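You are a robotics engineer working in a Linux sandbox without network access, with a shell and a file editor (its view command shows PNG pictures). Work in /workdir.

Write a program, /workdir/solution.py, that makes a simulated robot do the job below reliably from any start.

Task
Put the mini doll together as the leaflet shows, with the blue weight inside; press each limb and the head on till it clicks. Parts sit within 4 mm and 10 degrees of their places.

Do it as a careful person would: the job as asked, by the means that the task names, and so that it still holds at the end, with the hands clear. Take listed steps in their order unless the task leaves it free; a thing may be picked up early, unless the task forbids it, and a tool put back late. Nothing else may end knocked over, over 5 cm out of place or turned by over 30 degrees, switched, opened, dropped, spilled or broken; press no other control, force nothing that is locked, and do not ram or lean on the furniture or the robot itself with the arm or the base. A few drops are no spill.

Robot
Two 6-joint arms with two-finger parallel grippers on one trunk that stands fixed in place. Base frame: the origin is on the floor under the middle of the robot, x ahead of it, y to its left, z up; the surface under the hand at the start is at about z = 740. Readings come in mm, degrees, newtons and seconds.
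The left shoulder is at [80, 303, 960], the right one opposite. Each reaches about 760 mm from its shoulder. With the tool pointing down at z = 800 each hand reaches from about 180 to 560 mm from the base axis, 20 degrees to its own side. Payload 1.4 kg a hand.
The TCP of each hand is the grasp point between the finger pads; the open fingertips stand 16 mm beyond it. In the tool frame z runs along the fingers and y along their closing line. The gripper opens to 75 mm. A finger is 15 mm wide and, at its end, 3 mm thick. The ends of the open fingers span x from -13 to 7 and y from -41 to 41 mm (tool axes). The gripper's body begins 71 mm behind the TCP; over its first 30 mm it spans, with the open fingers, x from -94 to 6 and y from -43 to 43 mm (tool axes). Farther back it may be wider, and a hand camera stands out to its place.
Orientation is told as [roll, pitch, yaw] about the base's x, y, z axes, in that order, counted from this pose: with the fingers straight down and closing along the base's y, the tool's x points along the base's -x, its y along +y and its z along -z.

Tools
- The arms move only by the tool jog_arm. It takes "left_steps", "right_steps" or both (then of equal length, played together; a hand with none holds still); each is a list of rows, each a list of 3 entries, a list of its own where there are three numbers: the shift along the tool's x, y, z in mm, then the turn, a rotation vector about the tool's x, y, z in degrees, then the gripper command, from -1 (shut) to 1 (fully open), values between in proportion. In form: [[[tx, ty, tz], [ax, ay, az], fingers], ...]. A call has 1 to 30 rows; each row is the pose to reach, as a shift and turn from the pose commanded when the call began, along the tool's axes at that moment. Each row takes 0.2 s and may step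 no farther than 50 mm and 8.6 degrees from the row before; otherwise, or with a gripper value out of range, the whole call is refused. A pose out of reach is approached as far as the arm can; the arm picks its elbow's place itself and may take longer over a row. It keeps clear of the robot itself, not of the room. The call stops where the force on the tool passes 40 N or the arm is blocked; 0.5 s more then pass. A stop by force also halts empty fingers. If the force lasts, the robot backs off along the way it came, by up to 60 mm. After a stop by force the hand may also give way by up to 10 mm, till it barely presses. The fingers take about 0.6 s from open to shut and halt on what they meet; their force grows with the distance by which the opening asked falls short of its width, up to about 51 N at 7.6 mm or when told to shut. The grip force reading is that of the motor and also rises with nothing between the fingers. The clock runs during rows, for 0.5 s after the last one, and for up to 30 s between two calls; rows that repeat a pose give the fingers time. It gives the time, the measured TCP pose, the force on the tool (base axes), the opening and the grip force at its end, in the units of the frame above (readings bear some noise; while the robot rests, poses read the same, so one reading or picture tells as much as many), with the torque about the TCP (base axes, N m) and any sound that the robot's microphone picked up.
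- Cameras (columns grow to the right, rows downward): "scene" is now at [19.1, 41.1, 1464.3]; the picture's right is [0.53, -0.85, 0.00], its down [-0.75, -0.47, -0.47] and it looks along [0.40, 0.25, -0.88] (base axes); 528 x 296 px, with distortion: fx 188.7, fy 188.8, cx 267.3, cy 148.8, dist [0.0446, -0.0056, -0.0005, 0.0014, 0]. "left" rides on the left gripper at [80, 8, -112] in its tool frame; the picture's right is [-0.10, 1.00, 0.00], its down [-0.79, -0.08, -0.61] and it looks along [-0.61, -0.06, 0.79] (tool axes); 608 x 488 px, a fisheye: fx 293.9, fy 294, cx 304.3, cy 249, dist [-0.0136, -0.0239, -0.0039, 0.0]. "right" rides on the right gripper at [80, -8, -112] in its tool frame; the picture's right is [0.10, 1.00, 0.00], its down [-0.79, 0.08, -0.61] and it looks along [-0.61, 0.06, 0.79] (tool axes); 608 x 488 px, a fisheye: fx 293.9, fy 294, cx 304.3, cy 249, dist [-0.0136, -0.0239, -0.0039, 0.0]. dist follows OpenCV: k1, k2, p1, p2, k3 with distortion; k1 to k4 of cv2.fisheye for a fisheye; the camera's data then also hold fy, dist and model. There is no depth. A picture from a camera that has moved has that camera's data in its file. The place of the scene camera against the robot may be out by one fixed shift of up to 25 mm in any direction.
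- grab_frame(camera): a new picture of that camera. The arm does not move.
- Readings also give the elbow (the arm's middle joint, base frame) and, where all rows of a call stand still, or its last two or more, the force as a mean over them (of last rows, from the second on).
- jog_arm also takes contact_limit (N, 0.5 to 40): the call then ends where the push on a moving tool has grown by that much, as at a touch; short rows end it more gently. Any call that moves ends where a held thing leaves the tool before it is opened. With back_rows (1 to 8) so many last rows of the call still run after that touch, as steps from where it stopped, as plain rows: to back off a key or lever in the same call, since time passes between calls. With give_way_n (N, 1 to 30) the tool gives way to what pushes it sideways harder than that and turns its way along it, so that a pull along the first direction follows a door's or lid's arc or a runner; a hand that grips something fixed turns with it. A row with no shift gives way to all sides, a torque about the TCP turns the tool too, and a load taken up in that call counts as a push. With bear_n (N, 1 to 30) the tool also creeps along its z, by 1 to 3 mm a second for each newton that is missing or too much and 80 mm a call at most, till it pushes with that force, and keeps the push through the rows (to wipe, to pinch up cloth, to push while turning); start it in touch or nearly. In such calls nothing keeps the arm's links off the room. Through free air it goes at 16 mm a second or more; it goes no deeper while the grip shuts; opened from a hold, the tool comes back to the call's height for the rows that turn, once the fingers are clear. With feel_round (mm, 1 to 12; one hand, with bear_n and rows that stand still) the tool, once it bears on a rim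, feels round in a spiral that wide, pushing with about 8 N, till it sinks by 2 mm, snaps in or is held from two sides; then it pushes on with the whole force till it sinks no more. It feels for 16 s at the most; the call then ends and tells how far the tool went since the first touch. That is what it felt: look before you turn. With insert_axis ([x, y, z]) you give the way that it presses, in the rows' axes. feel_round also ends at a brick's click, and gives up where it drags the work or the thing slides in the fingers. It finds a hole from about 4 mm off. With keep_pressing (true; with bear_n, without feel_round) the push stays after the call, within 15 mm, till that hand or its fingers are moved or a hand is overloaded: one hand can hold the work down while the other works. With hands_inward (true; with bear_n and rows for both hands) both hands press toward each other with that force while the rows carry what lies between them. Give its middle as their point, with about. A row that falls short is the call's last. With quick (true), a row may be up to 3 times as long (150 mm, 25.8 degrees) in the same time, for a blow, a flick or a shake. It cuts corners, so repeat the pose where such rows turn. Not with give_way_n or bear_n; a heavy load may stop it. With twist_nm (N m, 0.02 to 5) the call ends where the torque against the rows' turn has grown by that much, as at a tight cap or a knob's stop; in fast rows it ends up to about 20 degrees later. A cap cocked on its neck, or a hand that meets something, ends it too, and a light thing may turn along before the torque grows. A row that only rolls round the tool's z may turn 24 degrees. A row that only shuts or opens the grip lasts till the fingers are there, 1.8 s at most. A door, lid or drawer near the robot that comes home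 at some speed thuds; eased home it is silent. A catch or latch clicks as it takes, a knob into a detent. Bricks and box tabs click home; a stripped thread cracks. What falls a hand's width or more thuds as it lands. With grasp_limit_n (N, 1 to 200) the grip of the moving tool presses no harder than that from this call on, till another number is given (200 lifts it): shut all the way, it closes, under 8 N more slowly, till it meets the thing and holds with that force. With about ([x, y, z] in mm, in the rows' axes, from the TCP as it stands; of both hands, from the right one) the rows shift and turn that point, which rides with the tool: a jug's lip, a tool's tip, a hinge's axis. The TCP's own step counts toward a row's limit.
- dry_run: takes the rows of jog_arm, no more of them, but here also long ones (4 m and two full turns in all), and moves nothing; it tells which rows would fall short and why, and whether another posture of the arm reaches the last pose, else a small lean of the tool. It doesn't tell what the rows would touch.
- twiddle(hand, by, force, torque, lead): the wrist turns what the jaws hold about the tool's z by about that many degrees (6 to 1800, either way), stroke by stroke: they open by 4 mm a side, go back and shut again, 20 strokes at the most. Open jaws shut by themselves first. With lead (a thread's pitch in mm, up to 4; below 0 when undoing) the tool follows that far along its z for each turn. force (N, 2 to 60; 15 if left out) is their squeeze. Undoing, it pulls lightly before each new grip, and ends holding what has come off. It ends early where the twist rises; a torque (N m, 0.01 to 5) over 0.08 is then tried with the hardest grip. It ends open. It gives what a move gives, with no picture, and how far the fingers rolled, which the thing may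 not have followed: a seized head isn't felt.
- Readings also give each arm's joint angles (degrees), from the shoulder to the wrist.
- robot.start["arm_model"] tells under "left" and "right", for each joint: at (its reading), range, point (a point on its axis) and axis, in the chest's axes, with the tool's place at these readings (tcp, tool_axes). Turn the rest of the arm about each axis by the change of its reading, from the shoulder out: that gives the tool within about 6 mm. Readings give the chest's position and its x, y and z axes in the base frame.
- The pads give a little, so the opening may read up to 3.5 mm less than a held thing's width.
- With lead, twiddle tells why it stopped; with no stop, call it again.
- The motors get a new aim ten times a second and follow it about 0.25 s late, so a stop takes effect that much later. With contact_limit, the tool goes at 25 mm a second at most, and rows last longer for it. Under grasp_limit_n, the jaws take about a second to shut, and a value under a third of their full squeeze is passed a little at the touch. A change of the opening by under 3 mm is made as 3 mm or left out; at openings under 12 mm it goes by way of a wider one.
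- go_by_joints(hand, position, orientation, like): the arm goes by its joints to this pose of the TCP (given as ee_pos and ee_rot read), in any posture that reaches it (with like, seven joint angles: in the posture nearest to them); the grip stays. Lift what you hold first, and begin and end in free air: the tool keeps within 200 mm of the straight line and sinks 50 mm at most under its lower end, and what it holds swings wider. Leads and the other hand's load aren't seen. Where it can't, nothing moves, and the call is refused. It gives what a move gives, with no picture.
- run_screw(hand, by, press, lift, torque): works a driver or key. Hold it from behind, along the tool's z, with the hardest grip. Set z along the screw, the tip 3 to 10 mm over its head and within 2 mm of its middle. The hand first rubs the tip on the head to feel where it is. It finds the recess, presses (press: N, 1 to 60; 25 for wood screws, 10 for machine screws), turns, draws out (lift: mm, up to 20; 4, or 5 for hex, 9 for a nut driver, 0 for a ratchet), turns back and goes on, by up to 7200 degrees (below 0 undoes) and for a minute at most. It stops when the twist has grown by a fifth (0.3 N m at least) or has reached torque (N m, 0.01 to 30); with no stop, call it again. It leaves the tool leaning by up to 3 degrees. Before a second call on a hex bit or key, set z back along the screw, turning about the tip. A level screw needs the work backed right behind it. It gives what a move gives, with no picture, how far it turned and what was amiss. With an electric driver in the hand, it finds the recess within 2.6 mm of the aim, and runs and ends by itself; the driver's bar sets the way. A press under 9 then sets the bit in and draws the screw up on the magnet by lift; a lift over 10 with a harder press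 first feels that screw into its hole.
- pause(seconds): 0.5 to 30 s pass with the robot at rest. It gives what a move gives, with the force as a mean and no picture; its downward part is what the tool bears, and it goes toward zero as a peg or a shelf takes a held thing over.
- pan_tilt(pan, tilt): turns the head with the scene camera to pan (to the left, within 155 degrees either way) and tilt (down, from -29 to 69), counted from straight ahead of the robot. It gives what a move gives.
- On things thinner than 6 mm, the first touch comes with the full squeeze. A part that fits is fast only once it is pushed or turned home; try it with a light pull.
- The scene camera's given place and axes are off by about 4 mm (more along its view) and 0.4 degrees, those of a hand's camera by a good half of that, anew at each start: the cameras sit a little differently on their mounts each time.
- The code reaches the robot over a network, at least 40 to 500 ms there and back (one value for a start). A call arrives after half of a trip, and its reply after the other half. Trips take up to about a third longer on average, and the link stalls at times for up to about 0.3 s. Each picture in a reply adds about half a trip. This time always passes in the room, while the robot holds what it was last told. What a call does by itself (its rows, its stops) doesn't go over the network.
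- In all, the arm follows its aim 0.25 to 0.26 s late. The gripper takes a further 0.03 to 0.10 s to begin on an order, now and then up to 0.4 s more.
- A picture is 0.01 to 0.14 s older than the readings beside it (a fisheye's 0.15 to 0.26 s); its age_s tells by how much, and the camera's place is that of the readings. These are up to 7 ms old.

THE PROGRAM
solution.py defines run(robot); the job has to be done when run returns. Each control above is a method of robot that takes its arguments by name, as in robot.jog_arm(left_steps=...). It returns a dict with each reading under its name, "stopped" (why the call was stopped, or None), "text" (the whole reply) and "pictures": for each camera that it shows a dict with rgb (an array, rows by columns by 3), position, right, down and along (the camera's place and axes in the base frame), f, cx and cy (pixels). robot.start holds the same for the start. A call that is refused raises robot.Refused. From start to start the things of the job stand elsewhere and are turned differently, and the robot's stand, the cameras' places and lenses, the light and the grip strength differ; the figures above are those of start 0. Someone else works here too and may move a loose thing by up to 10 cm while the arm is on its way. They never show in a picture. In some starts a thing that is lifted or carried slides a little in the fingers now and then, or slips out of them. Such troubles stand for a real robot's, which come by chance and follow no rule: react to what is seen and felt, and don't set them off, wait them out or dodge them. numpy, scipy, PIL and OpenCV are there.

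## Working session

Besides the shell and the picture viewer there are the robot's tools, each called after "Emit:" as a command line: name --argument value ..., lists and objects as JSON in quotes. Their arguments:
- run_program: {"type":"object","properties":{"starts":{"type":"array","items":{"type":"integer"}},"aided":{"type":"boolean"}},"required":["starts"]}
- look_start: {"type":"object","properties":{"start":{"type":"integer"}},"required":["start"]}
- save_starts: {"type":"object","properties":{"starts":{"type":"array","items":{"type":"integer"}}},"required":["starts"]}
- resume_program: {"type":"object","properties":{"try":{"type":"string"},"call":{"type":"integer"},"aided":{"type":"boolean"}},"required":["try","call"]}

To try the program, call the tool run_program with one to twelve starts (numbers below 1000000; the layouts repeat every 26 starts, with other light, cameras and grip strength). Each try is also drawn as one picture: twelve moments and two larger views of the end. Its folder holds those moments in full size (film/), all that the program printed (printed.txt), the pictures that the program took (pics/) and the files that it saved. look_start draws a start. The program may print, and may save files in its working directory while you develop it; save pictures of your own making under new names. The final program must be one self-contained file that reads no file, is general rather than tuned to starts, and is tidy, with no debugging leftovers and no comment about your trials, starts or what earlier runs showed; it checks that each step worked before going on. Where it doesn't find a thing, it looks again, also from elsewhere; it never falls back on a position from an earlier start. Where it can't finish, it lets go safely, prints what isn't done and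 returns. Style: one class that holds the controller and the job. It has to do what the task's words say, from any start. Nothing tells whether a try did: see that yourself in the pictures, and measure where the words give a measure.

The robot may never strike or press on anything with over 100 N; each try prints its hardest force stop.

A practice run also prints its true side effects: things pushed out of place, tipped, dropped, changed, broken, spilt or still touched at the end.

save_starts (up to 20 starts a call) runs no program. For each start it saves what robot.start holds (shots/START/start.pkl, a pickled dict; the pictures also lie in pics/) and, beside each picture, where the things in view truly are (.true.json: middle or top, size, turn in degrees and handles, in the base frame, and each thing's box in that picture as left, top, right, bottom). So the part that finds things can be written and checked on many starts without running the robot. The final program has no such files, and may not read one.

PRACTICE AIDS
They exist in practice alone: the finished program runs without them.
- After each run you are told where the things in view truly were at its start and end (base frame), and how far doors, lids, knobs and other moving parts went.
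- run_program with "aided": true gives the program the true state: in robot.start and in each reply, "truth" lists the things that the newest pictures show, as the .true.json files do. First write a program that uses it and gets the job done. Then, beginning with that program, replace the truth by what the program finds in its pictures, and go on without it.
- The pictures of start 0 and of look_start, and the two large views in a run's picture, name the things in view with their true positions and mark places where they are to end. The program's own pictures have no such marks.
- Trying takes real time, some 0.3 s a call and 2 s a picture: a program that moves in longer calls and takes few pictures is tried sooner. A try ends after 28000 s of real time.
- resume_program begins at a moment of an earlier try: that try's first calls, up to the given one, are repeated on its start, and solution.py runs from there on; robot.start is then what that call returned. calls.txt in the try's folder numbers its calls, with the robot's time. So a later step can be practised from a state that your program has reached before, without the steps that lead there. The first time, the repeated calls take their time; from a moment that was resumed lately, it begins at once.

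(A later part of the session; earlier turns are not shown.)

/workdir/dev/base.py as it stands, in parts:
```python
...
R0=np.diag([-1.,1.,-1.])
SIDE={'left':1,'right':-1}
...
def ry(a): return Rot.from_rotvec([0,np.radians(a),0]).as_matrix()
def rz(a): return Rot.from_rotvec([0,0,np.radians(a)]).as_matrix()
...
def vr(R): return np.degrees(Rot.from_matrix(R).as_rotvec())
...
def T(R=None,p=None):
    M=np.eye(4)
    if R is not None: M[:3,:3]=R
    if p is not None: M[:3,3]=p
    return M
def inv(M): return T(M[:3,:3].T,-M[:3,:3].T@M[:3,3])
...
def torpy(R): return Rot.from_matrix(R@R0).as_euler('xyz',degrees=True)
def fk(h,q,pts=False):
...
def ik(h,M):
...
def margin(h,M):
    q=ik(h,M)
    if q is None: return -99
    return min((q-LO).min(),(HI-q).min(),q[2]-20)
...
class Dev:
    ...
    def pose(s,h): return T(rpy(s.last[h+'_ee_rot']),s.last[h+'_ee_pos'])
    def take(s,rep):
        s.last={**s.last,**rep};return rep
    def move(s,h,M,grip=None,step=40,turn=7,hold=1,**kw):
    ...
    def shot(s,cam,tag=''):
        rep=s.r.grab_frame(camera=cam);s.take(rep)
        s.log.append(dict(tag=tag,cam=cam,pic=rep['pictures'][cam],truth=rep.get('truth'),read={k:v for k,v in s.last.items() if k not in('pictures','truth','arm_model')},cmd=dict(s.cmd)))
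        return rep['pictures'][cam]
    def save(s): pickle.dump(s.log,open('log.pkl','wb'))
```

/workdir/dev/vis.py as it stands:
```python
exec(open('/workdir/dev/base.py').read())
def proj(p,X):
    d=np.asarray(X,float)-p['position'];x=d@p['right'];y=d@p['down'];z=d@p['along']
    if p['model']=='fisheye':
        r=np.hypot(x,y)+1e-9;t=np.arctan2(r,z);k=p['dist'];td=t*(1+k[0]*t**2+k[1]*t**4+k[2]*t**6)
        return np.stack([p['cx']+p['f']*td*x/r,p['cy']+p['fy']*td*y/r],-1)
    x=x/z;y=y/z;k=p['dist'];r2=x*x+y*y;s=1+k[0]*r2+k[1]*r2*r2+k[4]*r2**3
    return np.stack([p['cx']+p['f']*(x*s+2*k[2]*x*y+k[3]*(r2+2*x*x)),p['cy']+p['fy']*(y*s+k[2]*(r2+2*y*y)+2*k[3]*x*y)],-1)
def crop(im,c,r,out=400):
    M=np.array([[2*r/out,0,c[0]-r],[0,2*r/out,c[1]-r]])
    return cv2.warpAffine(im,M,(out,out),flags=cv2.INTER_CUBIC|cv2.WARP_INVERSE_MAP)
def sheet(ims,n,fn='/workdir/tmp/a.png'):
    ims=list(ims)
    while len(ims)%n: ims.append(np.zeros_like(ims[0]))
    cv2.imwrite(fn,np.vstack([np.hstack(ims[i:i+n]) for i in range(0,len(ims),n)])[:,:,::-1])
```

View /workdir/tmp/a.png

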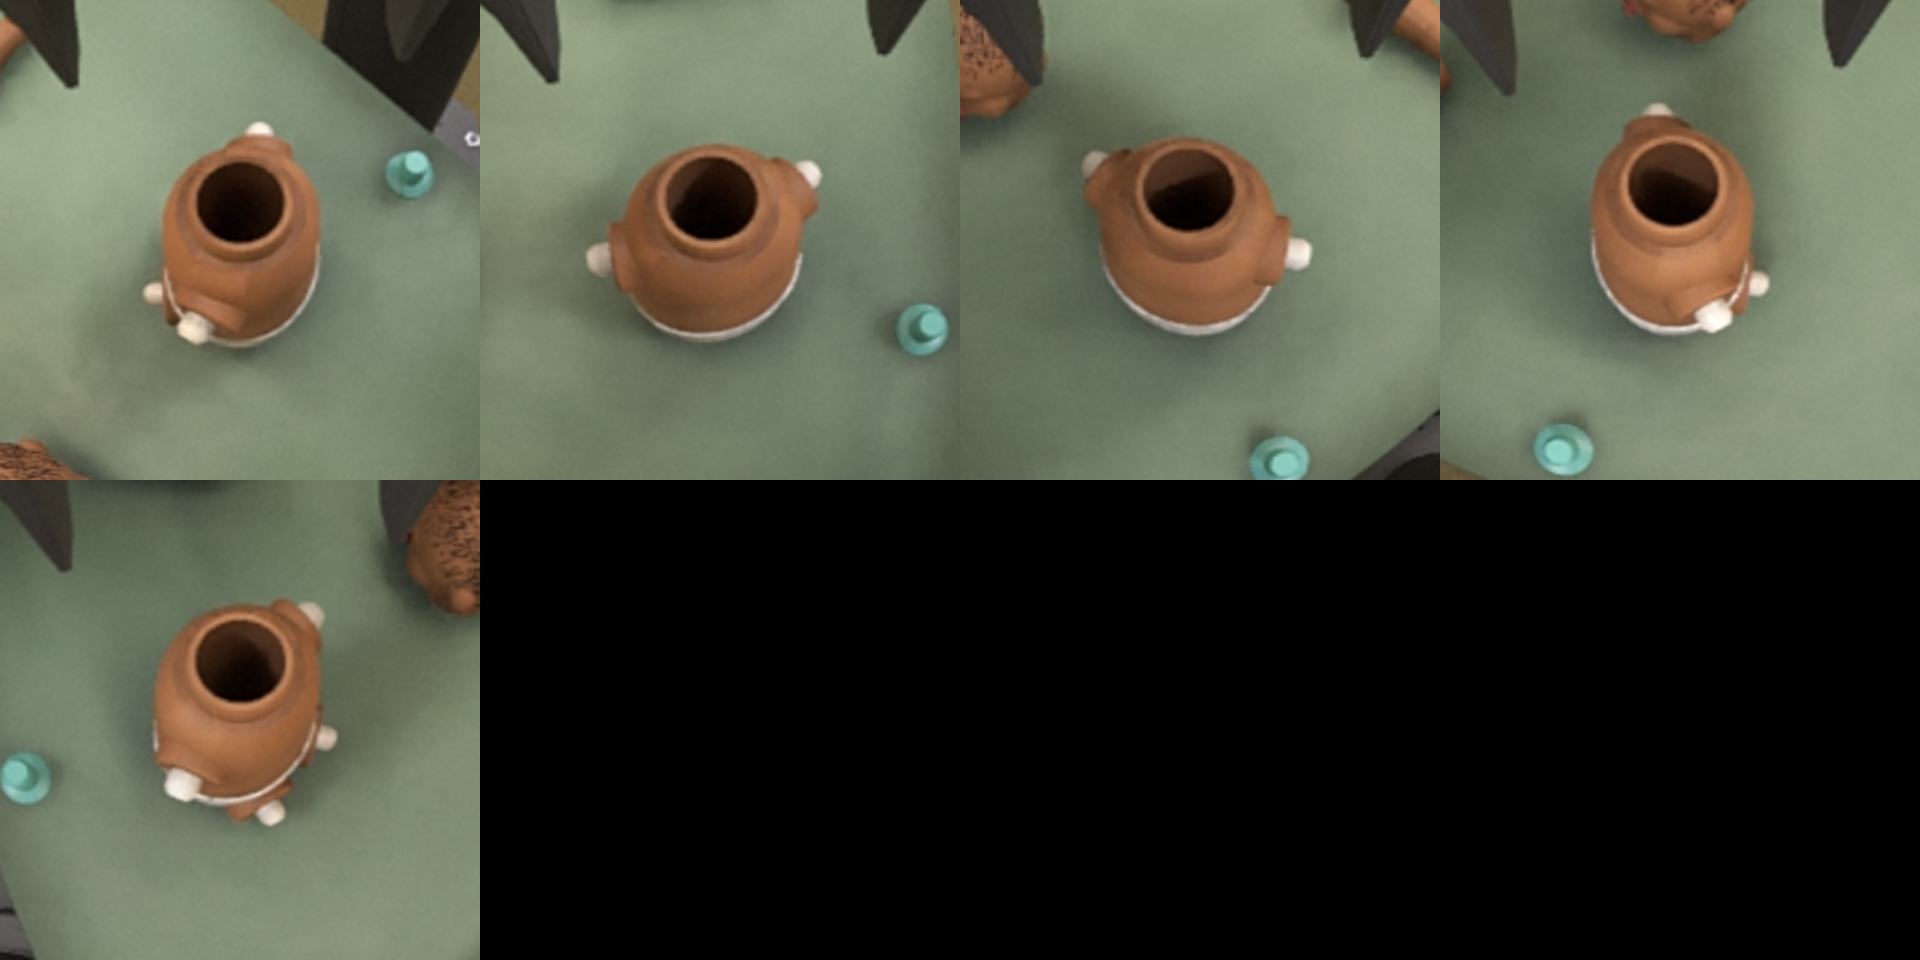

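View /workdir/tmp/b.png

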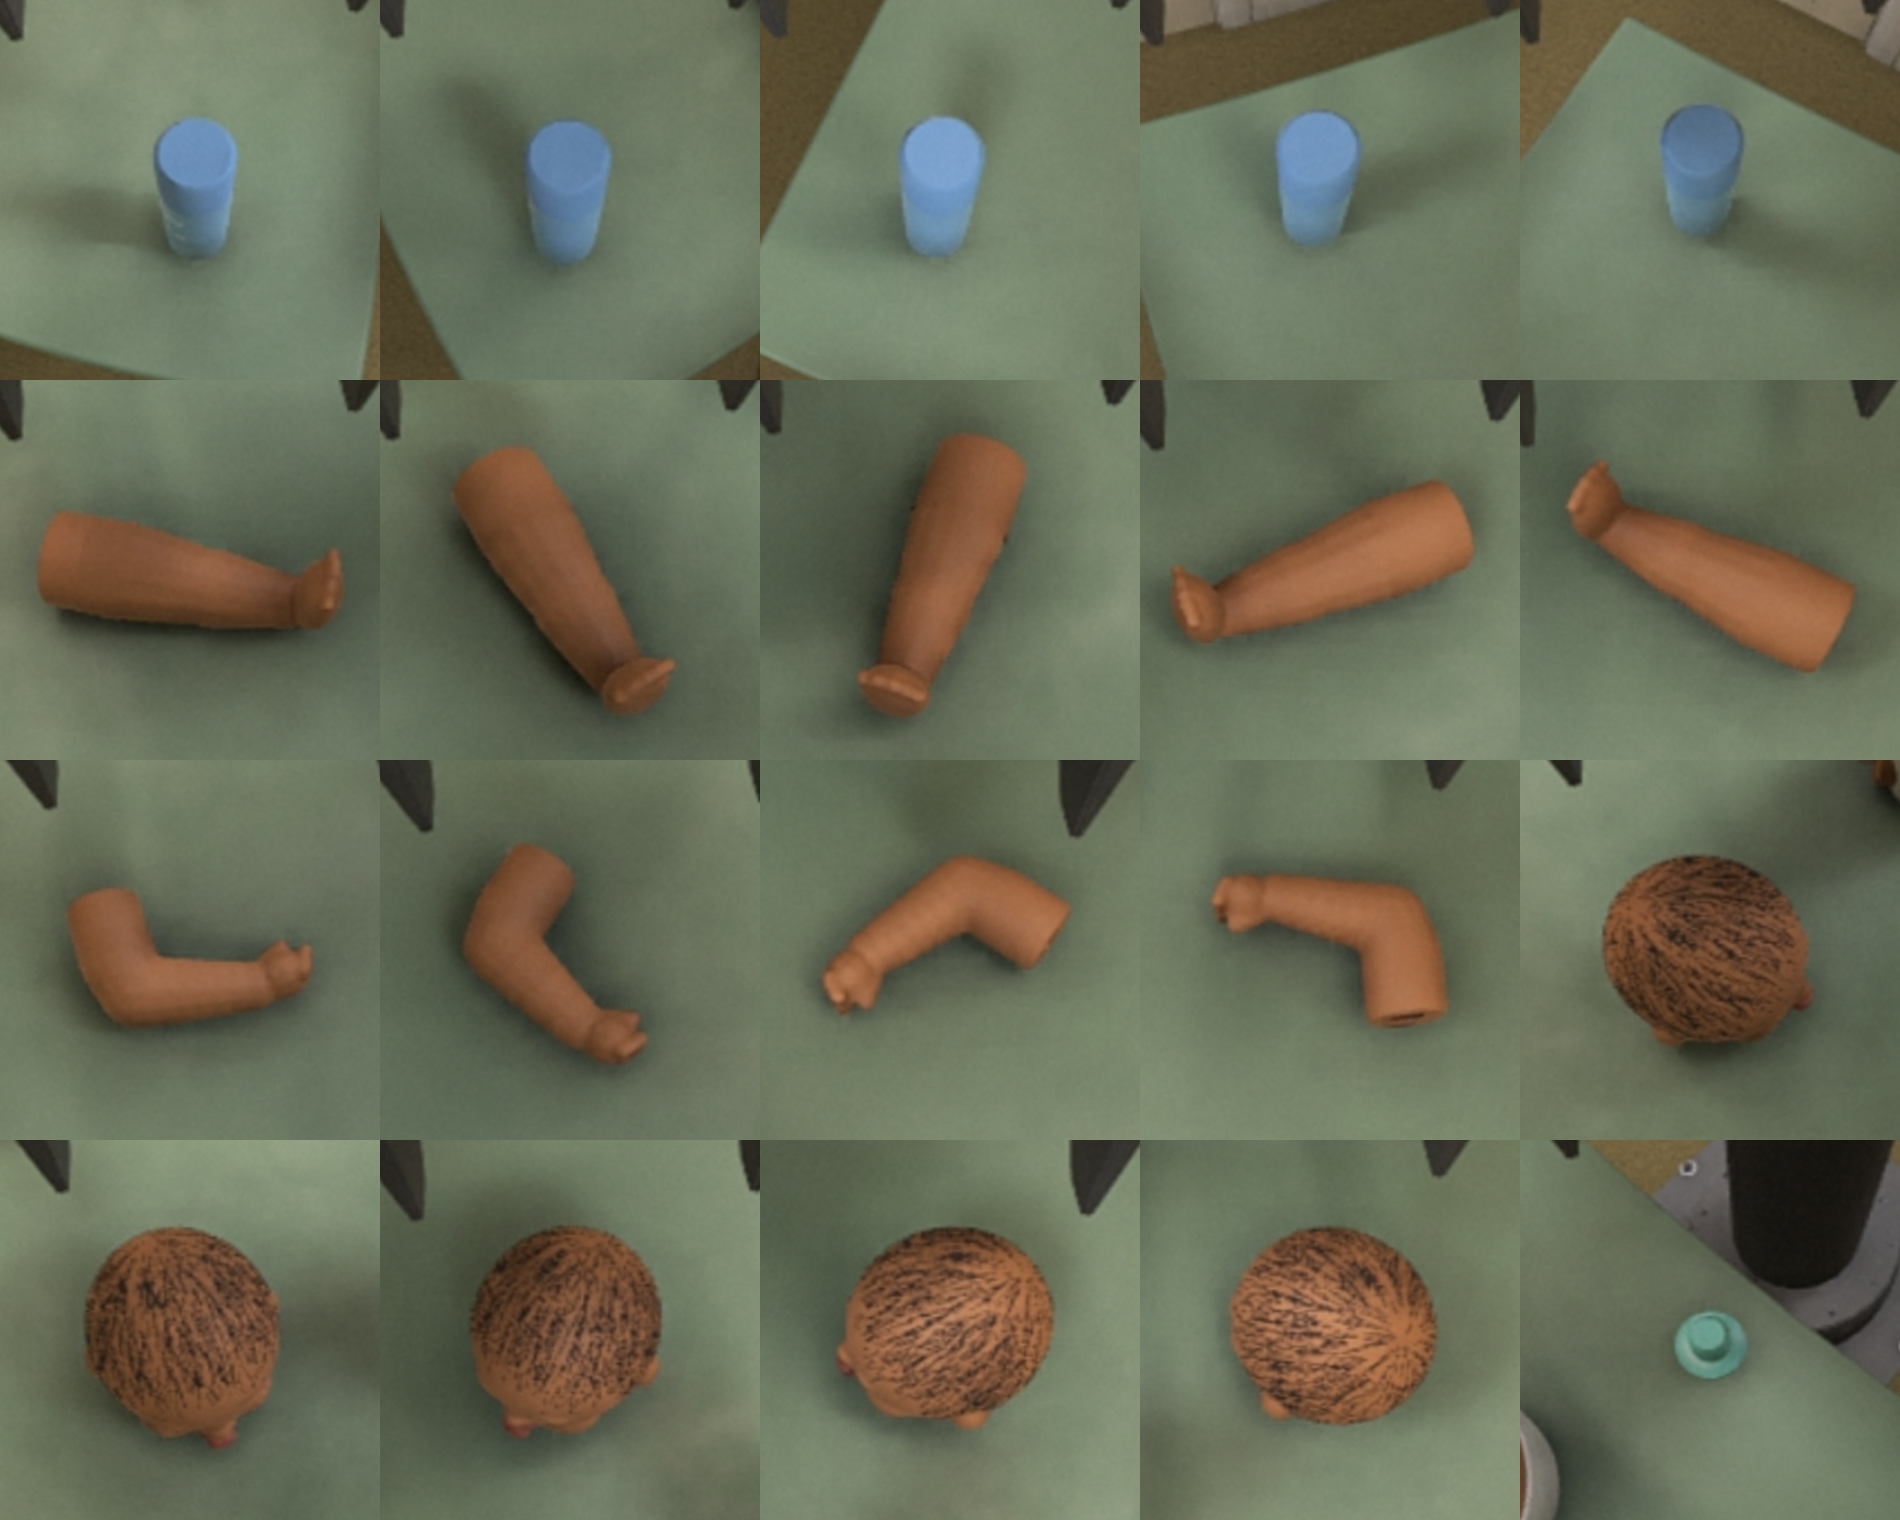

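View /workdir/tmp/c.png

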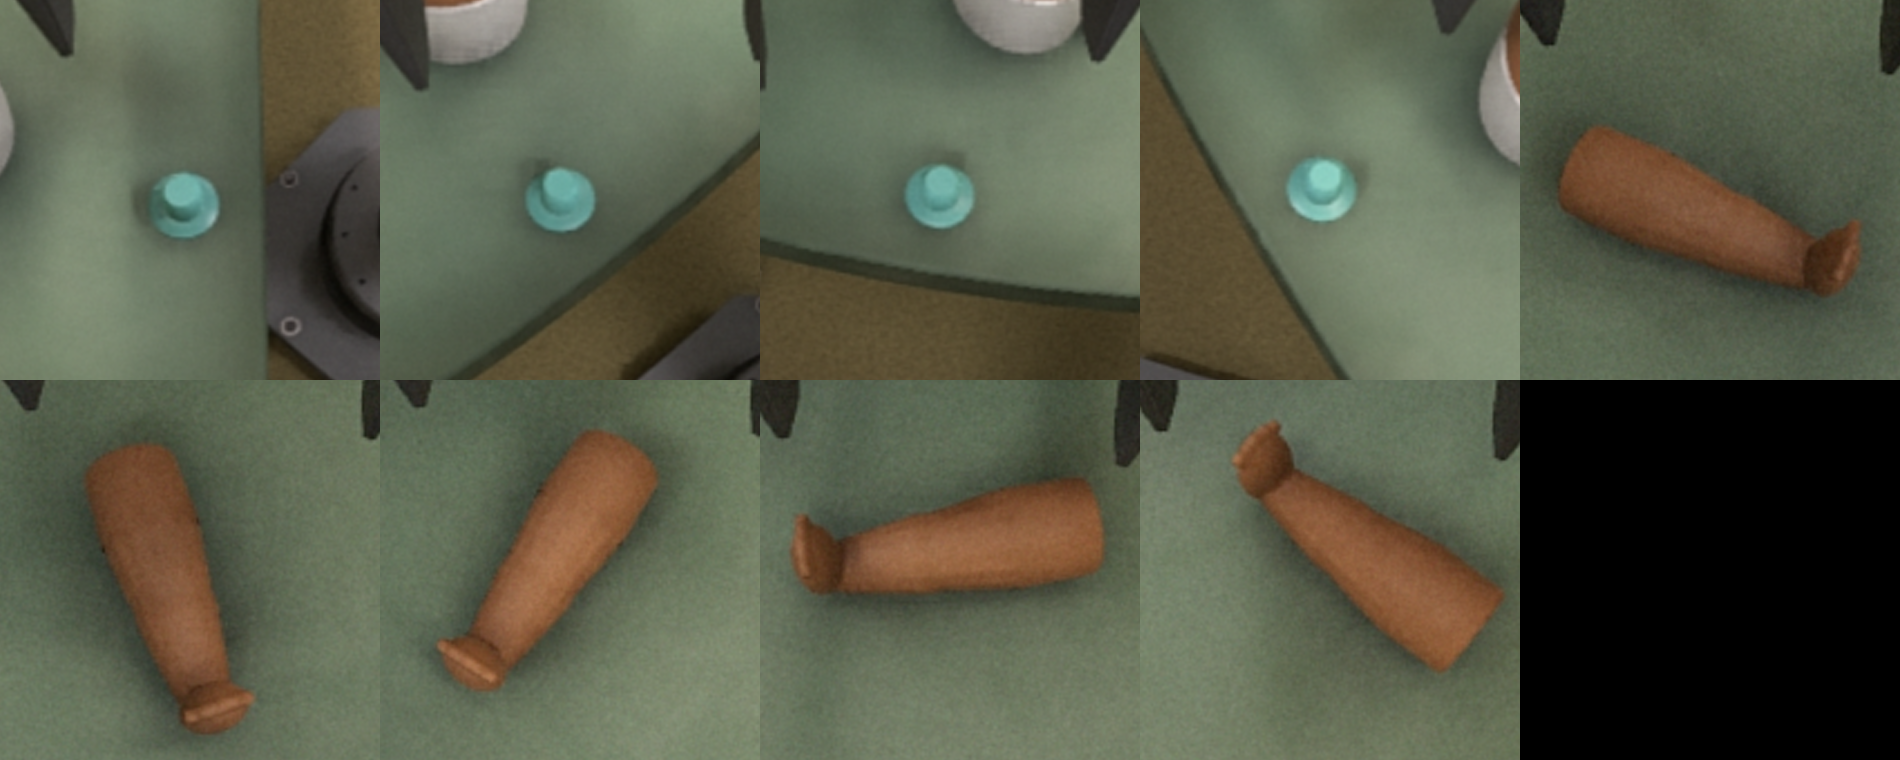

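```bash
cd /workdir; cat > dev/e4.py <<'E'
def run(robot):
    d=Dev(robot)
    def tool(p,pitch,yaw): return T(rz(yaw)@ry(-pitch)@R0,p)
    log=[]
    def rec(h,tag):
        l=d.last
        log.append(dict(h=h,tag=tag,qc=ik(h,d.cmd[h]),q=ik(h,d.pose(h)),qr=l[h+'_joint angles'],F=l[h+'_contact_force'],M=l[h+'_torque'],t=l['clock'],cmd=d.cmd[h].copy(),pose=d.pose(h)))
    rng=np.random.default_rng(0)
    for h in SIDE:
        s=SIDE[h]
        M=tool([400,s*230,900],25,-s*20)
        rep=d.take(robot.go_by_joints(hand=h,position=M[:3,3].tolist(),orientation=torpy(M[:3,:3]).tolist()));d.cmd[h]=M
        print(rep['text']);rec(h,'gbj')
        print(robot.dry_run(**{h+'_steps':[[[0,0,0],[0,0,0],1],[[0,0,900],[0,0,0],1]]}))
        q0=ik(h,M)
        for k in list(range(1,13))+list(range(11,-13,-1))+list(range(-11,1)):
            d.move(h,fk(h,q0+0.25*k),hold=0);rec(h,'ramp')
        for k in range(3):
            d.take(robot.pause(seconds=2));rec(h,'pause')
        for k in range(25):
            d.move(h,fk(h,q0+rng.uniform(-8,8,6)),hold=1);rec(h,'rand')
        for k in range(25):
            d.move(h,fk(h,q0+rng.uniform(-2,2,6)),hold=1);rec(h,'small')
        d.move(h,tool([300,s*400,950],0,0))
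    pickle.dump(log,open('log.pkl','wb'))
E
cat dev/base.py dev/e4.py > solution.py
```

```text
(no output)
```

Emit:
run_program --starts '[2,16]'

```text
start 2: the program ran to its end; ended at 237 s after 208 calls; force stops 0; side effects: none; picture: runs/006_start2/film.png
truly, at the start (base frame, mm): mini doll torso middle [526.0, 49.0, 788.0], turned 124.0 degrees; body weight middle [664.0, 341.0, 781.0], turned -163.0 degrees; mini doll leg middle [545.0, 288.0, 758.0], turned 10.0 degrees; mini doll leg middle [515.0, -74.0, 758.0], turned 2.0 degrees; mini doll arm middle [631.0, 152.0, 750.0], turned -179.0 degrees; mini doll arm middle [620.0, -111.0, 750.0], turned -172.0 degrees; mini doll head middle [510.0, -201.0, 774.0], turned 9.0 degrees; magnetic soother middle [411.0, 132.0, 748.0], turned 30.0 degrees; pink baby t-shirt middle [584.0, -550.0, 742.0], its own corners (two of the hem, then the upper outer ends) [[417.0, -703.0, 742.0], [388.0, -435.0, 745.0], [649.0, -332.0, 743.0], [693.0, -748.0, 743.0]], the middle of its top edge [743.0, -533.0, 742.0], 100% lying open
truly, at the end (base frame, mm): mini doll torso middle [526.0, 49.0, 788.0], turned 124.0 degrees; body weight middle [664.0, 341.0, 781.0], turned -163.0 degrees; mini doll leg middle [545.0, 288.0, 758.0], turned 10.0 degrees; mini doll leg middle [515.0, -74.0, 758.0], turned 2.0 degrees; mini doll arm middle [631.0, 152.0, 750.0], turned -179.0 degrees; mini doll arm middle [620.0, -111.0, 750.0], turned -172.0 degrees; mini doll head middle [510.0, -201.0, 774.0], turned 9.0 degrees; magnetic soother middle [411.0, 132.0, 748.0], turned 30.0 degrees; pink baby t-shirt middle [584.0, -550.0, 742.0], its own corners (two of the hem, then the upper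 outer ends) [[417.0, -703.0, 742.0], [388.0, -435.0, 745.0], [649.0, -332.0, 743.0], [693.0, -748.0, 743.0]], the middle of its top edge [743.0, -533.0, 742.0], 100% lying open
clock: 1.2
left_ee_pos: [402.3, 230.1, 899.5]
left_ee_rot: [0.3, -24.5, -19.8]
left_contact_force: [3.7, 0.0, 0.9]
left_torque: [0.05, 0.04, 0.08]
left_grip_width: 74.9
left_finger_force: 0.1
left_joint angles: [10.9, 7.2, 0.0, 116.4, 32.2, 86.6, -8.1]
left_elbow: [112.0, 290.1, 1222.0]
right_ee_pos: [280.2, -436.7, 991.0]
right_ee_rot: [-0.8, 0.4, -0.1]
right_contact_force: [0.3, -0.1, 0.1]
right_torque: [0.02, 0.01, 0.01]
right_grip_width: 74.9
right_finger_force: 0.0
right_joint angles: [-26.9, 5.5, 0.0, 96.4, 78.1, 90.9, -26.8]
right_elbow: [99.8, -320.1, 1223.1]
chest position: [-0.2, -0.0, 959.9]
chest axes: [[1.0, 0.0, 0.0], [0.0, 1.0, 0.0], [0.0, 0.0, 1.0]]
head pan, tilt: [2.2, 55.7]
{'stopped': None, 'text': 'left hand would fall short: row 2 (row 2: joint 2 at its end (1 is at the shoulder); short by 441.0 mm and 0.0 degrees; no clear posture reaches the last pose from here)', 'left hand would fall short': 'row 2 (row 2: joint 2 at its end (1 is at the shoulder); short by 441.0 mm and 0.0 degrees; no clear posture reaches the last pose from here)', 'pictures': {}}
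clock: 120.0
left_ee_pos: [299.1, 397.1, 948.4]
left_ee_rot: [-0.3, -0.5, 0.3]
left_contact_force: [-2.1, -0.7, -1.1]
left_torque: [-0.03, -0.04, -0.01]
left_grip_width: 74.9
left_finger_force: 0.1
left_joint angles: [-19.2, 6.0, 0.0, 105.3, 68.3, 89.6, -18.9]
left_elbow: [105.1, 316.0, 1223.0]
right_ee_pos: [403.9, -231.6, 906.1]
right_ee_rot: [-0.6, -25.8, 20.0]
right_contact_force: [3.0, 1.0, 2.1]
right_torque: [-0.02, 0.1, 0.01]
right_grip_width: 74.9
right_finger_force: 0.1
right_joint angles: [10.7, 5.9, 0.0, 116.6, 31.9, 86.6, -8.4]
right_elbow: [106.0, -291.0, 1223.0]
chest position: [-0.2, -0.0, 959.9]
chest axes: [[1.0, 0.0, 0.0], [0.0, 1.0, 0.0], [0.0, 0.0, 1.0]]
head pan, tilt: [2.2, 55.7]
{'stopped': None, 'text': 'right hand would fall short: row 2 (row 2: joint 2 at its end (1 is at the shoulder); short by 441.0 mm and 0.0 degrees; no clear posture reaches the last pose from here)', 'right hand would fall short': 'row 2 (row 2: joint 2 at its end (1 is at the shoulder); short by 441.0 mm and 0.0 degrees; no clear posture reaches the last pose from here)', 'pictures': {}}

start 16: the program ran to its end; ended at 286 s after 208 calls; force stops 0; side effects: none; picture: runs/006_start16/film.png
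truly, at the start (base frame, mm): mini doll torso middle [431.0, 127.0, 788.0], turned 46.0 degrees; body weight middle [495.0, 359.0, 781.0], turned -167.0 degrees; mini doll leg middle [435.0, 286.0, 758.0], turned 0.0 degrees; mini doll leg middle [457.0, -35.0, 758.0], turned 2.0 degrees; mini doll arm middle [601.0, 157.0, 750.0], turned -161.0 degrees; mini doll arm middle [581.0, -22.0, 750.0], turned -166.0 degrees; mini doll head middle [480.0, -130.0, 774.0], turned 32.0 degrees; magnetic soother middle [539.0, -234.0, 748.0], turned 139.0 degrees; pink baby t-shirt middle [533.0, -500.0, 742.0], its own corners (two of the hem, then the upper outer ends) [[366.0, -653.0, 742.0], [338.0, -385.0, 745.0], [599.0, -283.0, 743.0], [643.0, -699.0, 743.0]], the middle of its top edge [693.0, -483.0, 742.0], 100% lying open
truly, at the end (base frame, mm): mini doll torso middle [431.0, 127.0, 788.0], turned 46.0 degrees; body weight middle [495.0, 359.0, 781.0], turned -167.0 degrees; mini doll leg middle [435.0, 286.0, 758.0], turned 0.0 degrees; mini doll leg middle [457.0, -35.0, 758.0], turned 2.0 degrees; mini doll arm middle [601.0, 157.0, 750.0], turned -161.0 degrees; mini doll arm middle [581.0, -22.0, 750.0], turned -166.0 degrees; mini doll head middle [480.0, -130.0, 774.0], turned 32.0 degrees; magnetic soother middle [539.0, -234.0, 748.0], turned 139.0 degrees; pink baby t-shirt middle [533.0, -500.0, 742.0], its own corners (two of the hem, then the upper outer ends) [[366.0, -653.0, 742.0], [338.0, -385.0, 745.0], [599.0, -283.0, 743.0], [643.0, -699.0, 743.0]], the middle of its top edge [693.0, -483.0, 742.0], 100% lying open
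clock: 1.3
left_ee_pos: [401.6, 228.7, 898.9]
left_ee_rot: [0.2, -24.5, -20.0]
left_contact_force: [3.9, -1.9, 1.4]
left_torque: [0.02, 0.05, 0.05]
left_grip_width: 74.9
left_finger_force: 0.0
left_joint angles: [11.1, 7.2, 0.0, 116.5, 32.1, 86.5, -8.0]
left_elbow: [112.2, 289.8, 1221.9]
right_ee_pos: [295.0, -412.3, 989.8]
right_ee_rot: [-0.8, 0.4, 0.0]
right_contact_force: [-0.4, 0.0, 1.0]
right_torque: [0.04, -0.03, 0.01]
right_grip_width: 74.9
right_finger_force: 0.1
right_joint angles: [-21.4, 6.4, 0.0, 95.7, 78.1, 90.9, -21.4]
right_elbow: [106.0, -318.1, 1221.9]
chest position: [0.0, 0.1, 960.0]
chest axes: [[1.0, 0.0, 0.0], [0.0, 1.0, 0.0], [0.0, 0.0, 1.0]]
head pan, tilt: [2.9, 57.0]
{'stopped': None, 'text': 'left hand would fall short: row 2 (row 2: joint 2 at its end (1 is at the shoulder); short by 442.0 mm and 0.0 degrees; no clear posture reaches the last pose from here)', 'left hand would fall short': 'row 2 (row 2: joint 2 at its end (1 is at the shoulder); short by 442.0 mm and 0.0 degrees; no clear posture reaches the last pose from here)', 'pictures': {}}
clock: 145.2
left_ee_pos: [301.8, 396.7, 952.0]
left_ee_rot: [-0.4, -0.4, 0.1]
left_contact_force: [-1.9, -0.8, -0.1]
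left_torque: [-0.02, 0.0, 0.03]
left_grip_width: 74.9
left_finger_force: 0.0
left_joint angles: [-19.0, 6.6, 0.0, 104.0, 69.2, 89.5, -18.9]
left_elbow: [108.1, 316.1, 1222.0]
right_ee_pos: [403.2, -232.0, 903.3]
right_ee_rot: [-0.6, -25.5, 20.1]
right_contact_force: [-1.2, 0.7, 1.2]
right_torque: [-0.03, 0.01, 0.05]
right_grip_width: 74.9
right_finger_force: 0.0
right_joint angles: [10.6, 6.2, 0.0, 116.8, 31.7, 86.5, -8.6]
right_elbow: [108.0, -291.1, 1222.1]
chest position: [0.0, 0.1, 960.0]
chest axes: [[1.0, 0.0, 0.0], [0.0, 1.0, 0.0], [0.0, 0.0, 1.0]]
head pan, tilt: [2.9, 57.0]
{'stopped': None, 'text': 'right hand would fall short: row 2 (row 2: joint 2 at its end (1 is at the shoulder); short by 442.0 mm and 0.0 degrees; no clear posture reaches the last pose from here)', 'right hand would fall short': 'row 2 (row 2: joint 2 at its end (1 is at the shoulder); short by 442.0 mm and 0.0 degrees; no clear posture reaches the last pose from here)', 'pictures': {}}
```

```bash
cd /workdir; python3 -c "import matplotlib" ; python3 -c "import numba"; which gcc g++; cat >> dev/vis.py <<'E'
def jac(h,q):
    J=np.zeros((6,6));M=fk(h,q)
    for i in range(6):
        e=np.zeros(6);e[i]=1e-3;N=fk(h,q+e)
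        J[:3,i]=(N[:3,3]-M[:3,3])/1000/np.radians(1e-3);J[3:,i]=Rot.from_matrix(N[:3,:3]@M[:3,:3].T).as_rotvec()/np.radians(1e-3)
    return J
def plot(series,W=480,H=320,title='',lines=True):
    im=np.full((H,W,3),255,np.uint8);cols=[(220,0,0),(0,140,0),(0,0,220),(200,120,0),(160,0,160),(0,150,150),(0,0,0)]
    X=np.concatenate([np.asarray(s[0],float) for s in series]);Y=np.concatenate([np.asarray(s[1],float) for s in series])
    x0,x1,y0,y1=X.min(),X.max()+1e-9,Y.min(),Y.max()+1e-9
    f=lambda x,y:(int(50+(x-x0)/(x1-x0)*(W-60)),int(H-25-(y-y0)/(y1-y0)*(H-45)))
    for t in np.linspace(0,1,5):
        y=y0+t*(y1-y0);x=x0+t*(x1-x0)
        cv2.line(im,f(x0,y),f(x1,y),(225,225,225));cv2.line(im,f(x,y0),f(x,y1),(225,225,225))
        cv2.putText(im,'%.2f'%y,(0,f(x,y)[1]),0,.4,(0,0,0));cv2.putText(im,'%.2f'%x,(f(x,y)[0]-25,H-8),0,.4,(0,0,0))
    for s,c in zip(series,cols*5):
        P=[f(x,y) for x,y in zip(*s)]
        for p in P: cv2.circle(im,p,2,c,-1)
        if lines:
            for a,b in zip(P,P[1:]): cv2.line(im,a,b,c)
    cv2.putText(im,title,(55,13),0,.5,(0,0,0));return im
E
python3 -c "
exec(open('dev/vis.py').read())
o=[];o2=[]
S={j:[] for j in range(6)}
for r in ['006_start2','006_start16']:
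  L=pickle.load(open(f'runs/{r}/log.pkl','rb'))
  for h in SIDE:
    l=[x for x in L if x['h']==h]
    qc=np.array([x['qc'] for x in l]);q=np.array([x['q'] for x in l]);tag=np.array([x['tag'] for x in l])
    tau=np.array([jac(h,x['q']).T@np.r_[x['F'],x['M']] for x in l])
    e=np.radians(q-qc)
    print(r,h,'k',[np.polyfit(e[:,j],tau[:,j],1).round(2).tolist() for j in range(6)])
    print(' corr',[np.corrcoef(e[:,j],tau[:,j])[0,1].round(2) for j in range(6)])
    for j in range(6):
        m=(tag=='ramp')|(tag=='gbj')
        S[j].append((qc[m,j]-qc[0,j],q[m,j]-qc[m,j]))
    print(np.degrees(e[tag=='pause']))
    if r=='006_start2':
      for j in range(6):
        ii=np.where((tag=='rand')|(tag=='small'))[0]
        o2.append(plot([(qc[ii,j]-q[ii-1,j],q[ii,j]-qc[ii,j])],lines=False,title=f'{h} j{j+1} err vs step'))
sheet([plot(S[j],title=f'j{j+1} err vs cmd') for j in range(6)]+o2[:6],3)
"
```

```text
006_start2 left k [[30.04, -0.03], [20.16, -0.0], [56.78, -0.09], [7.57, -0.01], [-5.24, 0.01], [5.91, -0.0]]
 corr [np.float64(0.52), np.float64(0.45), np.float64(0.64), np.float64(0.12), np.float64(-0.33), np.float64(0.62)]
[[-0.11 -0.17 -0.58 -0.24 -0.18 -0.21]
 [-0.09 -0.17 -0.53 -0.29 -0.17 -0.2 ]
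 [-0.1  -0.2  -0.43 -0.36 -0.18 -0.21]]
006_start2 right k [[20.35, 0.01], [18.68, 0.04], [43.17, 0.06], [-5.98, 0.08], [-1.51, -0.0], [3.61, 0.0]]
 corr [np.float64(0.41), np.float64(0.51), np.float64(0.5), np.float64(-0.1), np.float64(-0.11), np.float64(0.48)]
[[-0.25 -0.52 -0.48 -0.15 -0.48 -0.14]
 [-0.24 -0.52 -0.43 -0.2  -0.48 -0.14]
 [-0.2  -0.52 -0.36 -0.17 -0.44 -0.11]]
006_start16 left k [[21.59, 0.03], [8.15, 0.04], [40.92, -0.1], [-2.15, -0.01], [-3.4, -0.0], [5.23, 0.0]]
 corr [np.float64(0.55), np.float64(0.24), np.float64(0.55), np.float64(-0.04), np.float64(-0.22), np.float64(0.62)]
[[-0.17 -0.5  -0.12 -0.25 -0.24 -0.18]
 [-0.13 -0.45 -0.16 -0.17 -0.22 -0.16]
 [-0.11 -0.46 -0.12 -0.2  -0.21 -0.14]]
006_start16 right k [[19.81, -0.04], [14.56, 0.03], [38.04, -0.13], [1.98, -0.05], [-1.86, 0.02], [4.2, -0.0]]
 corr [np.float64(0.51), np.float64(0.42), np.float64(0.51), np.float64(0.04), np.float64(-0.14), np.float64(0.56)]
[[-0.51 -0.6  -0.46 -0.16 -0.65 -0.46]
 [-0.48 -0.62 -0.37 -0.24 -0.64 -0.44]
 [-0.49 -0.59 -0.32 -0.3  -0.69 -0.54]]Traceback (most recent call last):
  File "<string>", line 1, in <module>
    import matplotlib
ModuleNotFoundError: No module named 'matplotlib'
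Traceback (most recent call last):
  File "<string>", line 1, in <module>
    import numba
ModuleNotFoundError: No module named 'numba'
which: no gcc in (/usr/local/sbin:/usr/local/bin:/usr/sbin:/usr/bin:/sbin:/bin)
which: no g++ in (/usr/local/sbin:/usr/local/bin:/usr/sbin:/usr/bin:/sbin:/bin)
```

View /workdir/tmp/a.png

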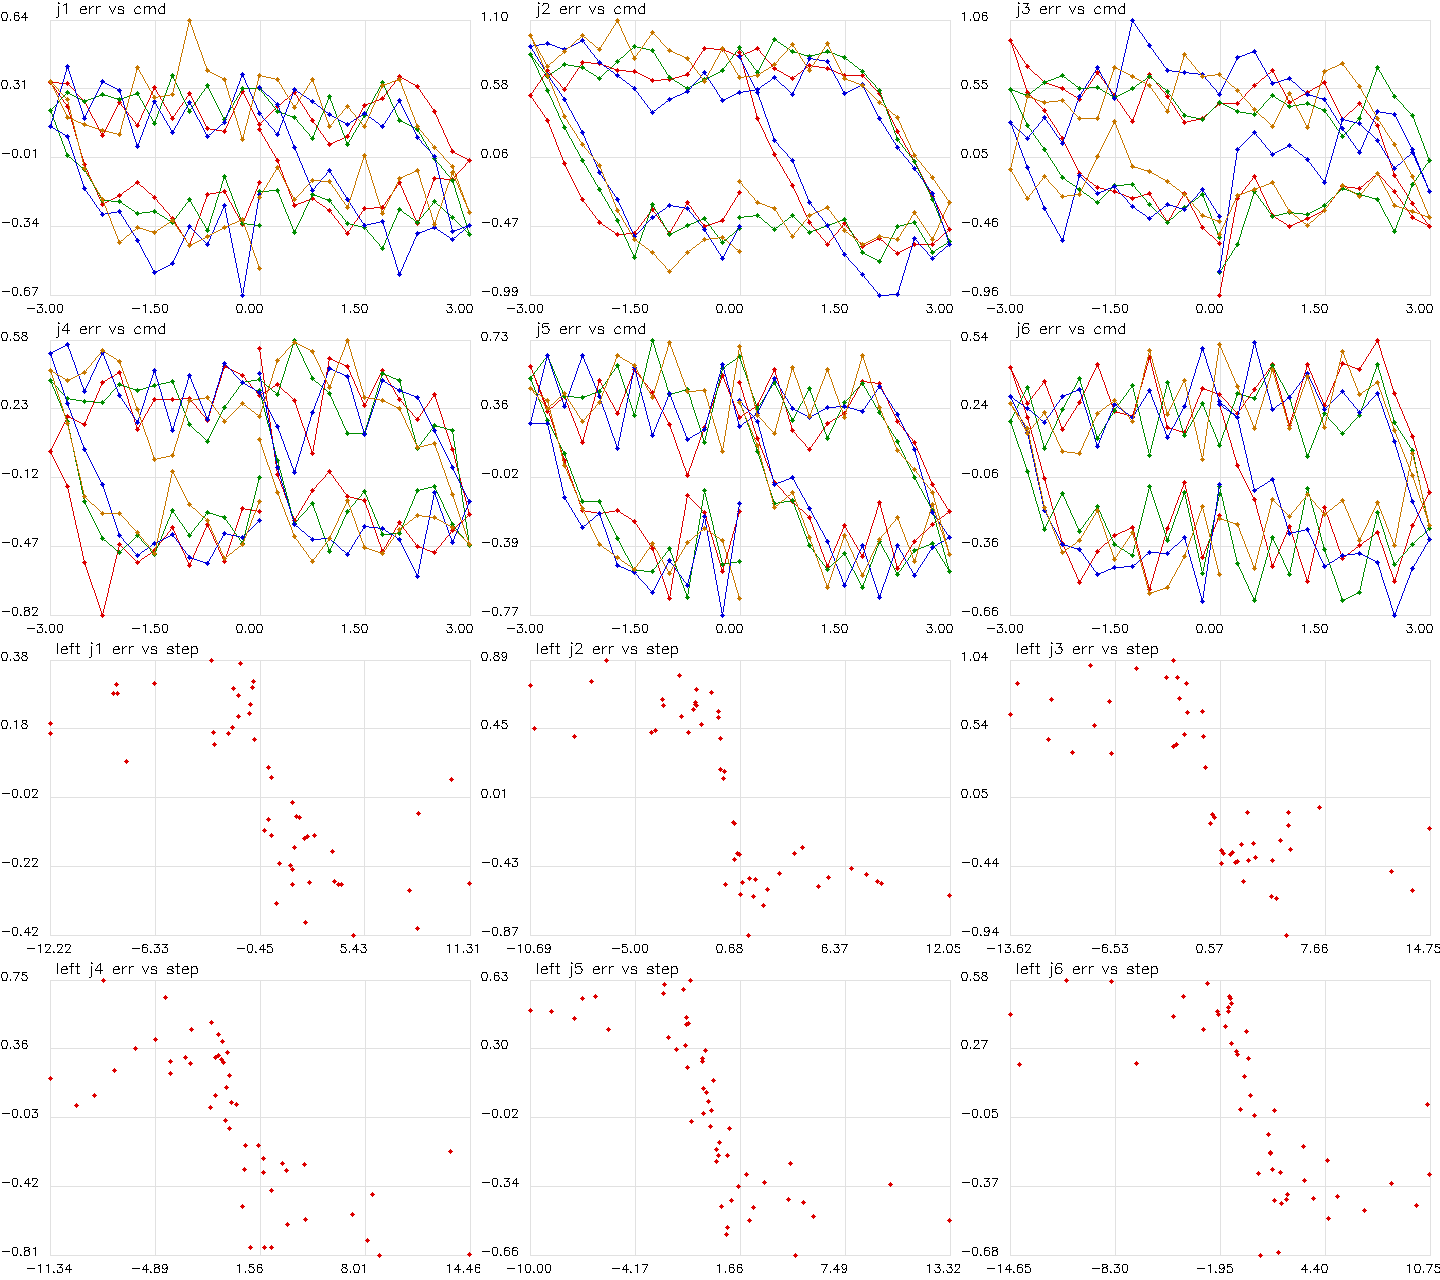

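```bash
cd /workdir; cat >> dev/base.py <<'E'
def tool(p,pitch,yaw,roll=0): return T(rz(yaw)@ry(-pitch)@rz(roll)@R0,p)
def jmove(d,h,M,grip=None,hold=1):
    """joint-space interpolated move"""
    a=ik(h,d.cmd[h]);b=ik(h,M)
    if grip is not None: d.grip[h]=grip
    n=1
    while True:
        P=[d.cmd[h]]+[fk(h,a+(b-a)*k/n) for k in range(1,n+1)]
        if all(np.linalg.norm(B[:3,3]-A[:3,3])<40 and np.linalg.norm(vr(A[:3,:3].T@B[:3,:3]))<8 for A,B in zip(P,P[1:])): break
        n+=1
    P=P[1:]+[M]*hold
    while P:
        c,P=P[:30],P[30:];rows=[]
        for X in c:
            D=inv(d.cmd[h])@X;rows.append([D[:3,3].tolist(),vr(D[:3,:3]).tolist(),float(d.grip[h])])
        rep=d.take(d.r.jog_arm(**{h+'_steps':rows}));d.cmd[h]=c[-1]
        if rep['stopped']: print('STOPPED',rep['stopped']);d.cmd[h]=d.pose(h);break
    return rep
E
cat > dev/e5.py <<'E'
def run(robot):
    d=Dev(robot)
    tr=robot.start['truth']
    home={h:tool([280,400*SIDE[h],1000],10,0) for h in SIDE}
    for h in SIDE: jmove(d,h,home[h])
    def show(h,name,off,part=True):
        o='left' if h=='right' else 'right';s=SIDE[h]
        C=np.array([400,0,930.])
        # viewer: camera about 115 mm from C
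        Rv=tool([0,0,0],55,s*75)[:3,:3]
        V=T(Rv,C-Rv@[62,0,-2 if part else 60])
        first=True
        for (pitch,yaw,rolls) in [(80,-60,[-105,-70,-35,0,35,70,105]),(75,-10,[105,70,35,0,-35,-70,-105]),(20,-20,[-90,-45,0,45,90])]:
            for r in rolls:
                R=tool([0,0,0],pitch,s*yaw,r)[:3,:3]
                M=T(R,C-R@off)
                if margin(h,M)<2: print('skip',name,pitch,yaw,r);continue
                if pitch==20 and (r*s>50 or not part and abs(r)>50): continue
                jmove(d,h,M,hold=2)
                if first: jmove(d,o,T(Rv,V[:3,3]-Rv@[0,0,80]),hold=0);d.move(o,V,hold=2);first=False
                d.shot(o,name);d.log[-1]['holder']=h
                if r==0 and pitch==80: d.shot(h,name+' own')
        d.move(o,T(Rv,V[:3,3]-Rv@[0,0,80]),hold=0);jmove(d,o,home[o])
    for t in tr:
        n=t['name'];c=np.array(t['centre'])
        h='left' if c[1]>0 else 'right'
        base=np.degrees(np.arctan2(c[1]-300*SIDE[h],c[0]-60))
        if 'torso' in n: G=tool([c[0],c[1],812],0,(t['yaw']+90-base+90)%180-90+base);off=[0,0,24]
        elif 'leg' in n: G=tool(c+rz(t['yaw'])@[-5,0,0]+[0,0,2],20,t['yaw']);off=[0,0,0]
        elif 'head' in n: G=tool(c+[0,0,8],0,(t['yaw']-base+90)%180-90+base);off=[0,0,8]
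        elif 'arm' in n: G=tool(c+[0,0,5]+rz(t['yaw'])@[5,0,0],35,(t['yaw']+90)%180-90);off=[0,0,0]
        else: continue
        print(n,h,ik(h,G))
        if margin(h,G)<2: print('cannot');continue
        U=G.copy();U[2,3]+=90
        jmove(d,h,U,grip=1);d.move(h,G,step=15,hold=2)
        d.shot(h,n+' pre')
        rep=d.move(h,G,grip=-1,hold=5);print(rep['text'])
        d.shot(h,n+' grip')
        W=U.copy();W[2,3]+=50
        d.move(h,W,step=25)
        show(h,n,np.array(off,float))
        jmove(d,h,W);d.move(h,G,step=15,hold=2);d.move(h,G,grip=1,hold=3);d.move(h,U)
        d.shot(h,n+' back');print(d.last['truth'])
        jmove(d,h,home[h])
        d.save()
    show('left','gripper',np.array([-30,0,-50.]),False)
    d.save()
E
cat dev/base.py dev/e5.py > solution.py; python3 -c "
exec(open('dev/base.py').read())
for h in SIDE:
    s=SIDE[h];o='left' if h=='right' else 'right'
    Rv=tool([0,0,0],55,s*75)[:3,:3];C=np.array([400,0,930.]);V=T(Rv,C-Rv@[62,0,-2]);print(ik(o,V),V[:3,3],V@[80,0,-112,1],ik(o,T(Rv,V[:3,3]-Rv@[0,0,80])))
    for (pitch,yaw,rolls) in [(80,-60,[-105,0,105]),(75,-10,[105,0,-105]),(20,-20,[-90,0,90])]:
        for r in rolls:
            R=tool([0,0,0],pitch,s*yaw,r)[:3,:3];M=T(R,C-R@[0,0,10]);print(h,pitch,yaw,r,ik(h,M),(inv(V)@M@[80,0,-112,1])[:3],(inv(V)@M@[-94,0,-71,1])[:3])
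"
```

```text
[ 35.48  15.98  99.91  16.34  58.58 -25.32] [409.63  35.93 979.64] [374.01 -97.01 978.35   1.  ] [ 28.56   4.84 101.96  28.66  53.59 -31.1 ]
left 80 -60 -105 [  38.15   22.98  152.74  -74.96   68.5  -108.98] [-50.67  27.77  86.42] [ 72.86 123.6   -0.27]
left 80 -60 0 [ 31.3   11.87 144.28 -54.79  61.77  -5.43] [ 54.82  94.78 108.68] [-51.08  44.86 -26.41]
left 80 -60 105 [ 23.67  26.98 142.56 -67.2   54.31  97.72] [ 12.01 137.06  -3.1 ] [ -0.79  -4.81 104.92]
left 75 -10 105 [ 52.22  17.47 147.96 -55.53 130.47 118.22] [  69.53  105.32 -102.67] [16.42 92.13 67.51]
left 75 -10 0 [ 56.03  12.26 134.87 -36.02 134.04  15.02] [106.36 138.02  14.32] [-26.85  53.71 -69.95]
left 75 -10 -105 [ 62.54  25.7  131.81 -43.73 140.06 -86.33] [-18.78 118.79  23.44] [120.18  76.3  -80.67]
left 20 -20 -90 [ 50.09  28.27  81.46  52.78  99.87 -61.43] [-79.71  34.6    0.51] [  51.98   35.79 -120.39]
left 20 -20 0 [42.33 32.03 72.41 56.96 97.47 21.11] [-15.34 116.46 -43.72] [-23.65 -60.4  -68.43]
left 20 -20 90 [ 38.58  19.7   93.86  47.41  96.26 107.53] [  11.72   48.54 -130.06] [-55.45  19.41  33.03]
[ 35.48  15.98  99.91  16.34  58.58 -25.32] [409.63 -35.93 979.64] [374.01  97.01 978.35   1.  ] [ 28.56   4.84 101.96  28.66  53.59 -31.1 ]
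right 80 -60 -105 [ 23.67  26.98 142.56 -67.2   54.31  97.72] [  12.01 -137.06   -3.1 ] [ -0.79   4.81 104.92]
right 80 -60 0 [ 31.3   11.87 144.28 -54.79  61.77  -5.43] [ 54.82 -94.78 108.68] [-51.08 -44.86 -26.41]
right 80 -60 105 [  38.15   22.98  152.74  -74.96   68.5  -108.98] [-50.67 -27.77  86.42] [  72.86 -123.6    -0.27]
right 75 -10 105 [ 62.54  25.7  131.81 -43.73 140.06 -86.33] [ -18.78 -118.79   23.44] [120.18 -76.3  -80.67]
right 75 -10 0 [ 56.03  12.26 134.87 -36.02 134.04  15.02] [ 106.36 -138.02   14.32] [-26.85 -53.71 -69.95]
right 75 -10 -105 [ 52.22  17.47 147.96 -55.53 130.47 118.22] [  69.53 -105.32 -102.67] [ 16.42 -92.13  67.51]
right 20 -20 -90 [ 38.58  19.7   93.86  47.41  96.26 107.53] [  11.72  -48.54 -130.06] [-55.45 -19.41  33.03]
right 20 -20 0 [42.33 32.03 72.41 56.96 97.47 21.11] [ -15.34 -116.46  -43.72] [-23.65  60.4  -68.43]
right 20 -20 90 [ 50.09  28.27  81.46  52.78  99.87 -61.43] [-79.71 -34.6    0.51] [  51.98  -35.79 -120.39]
```

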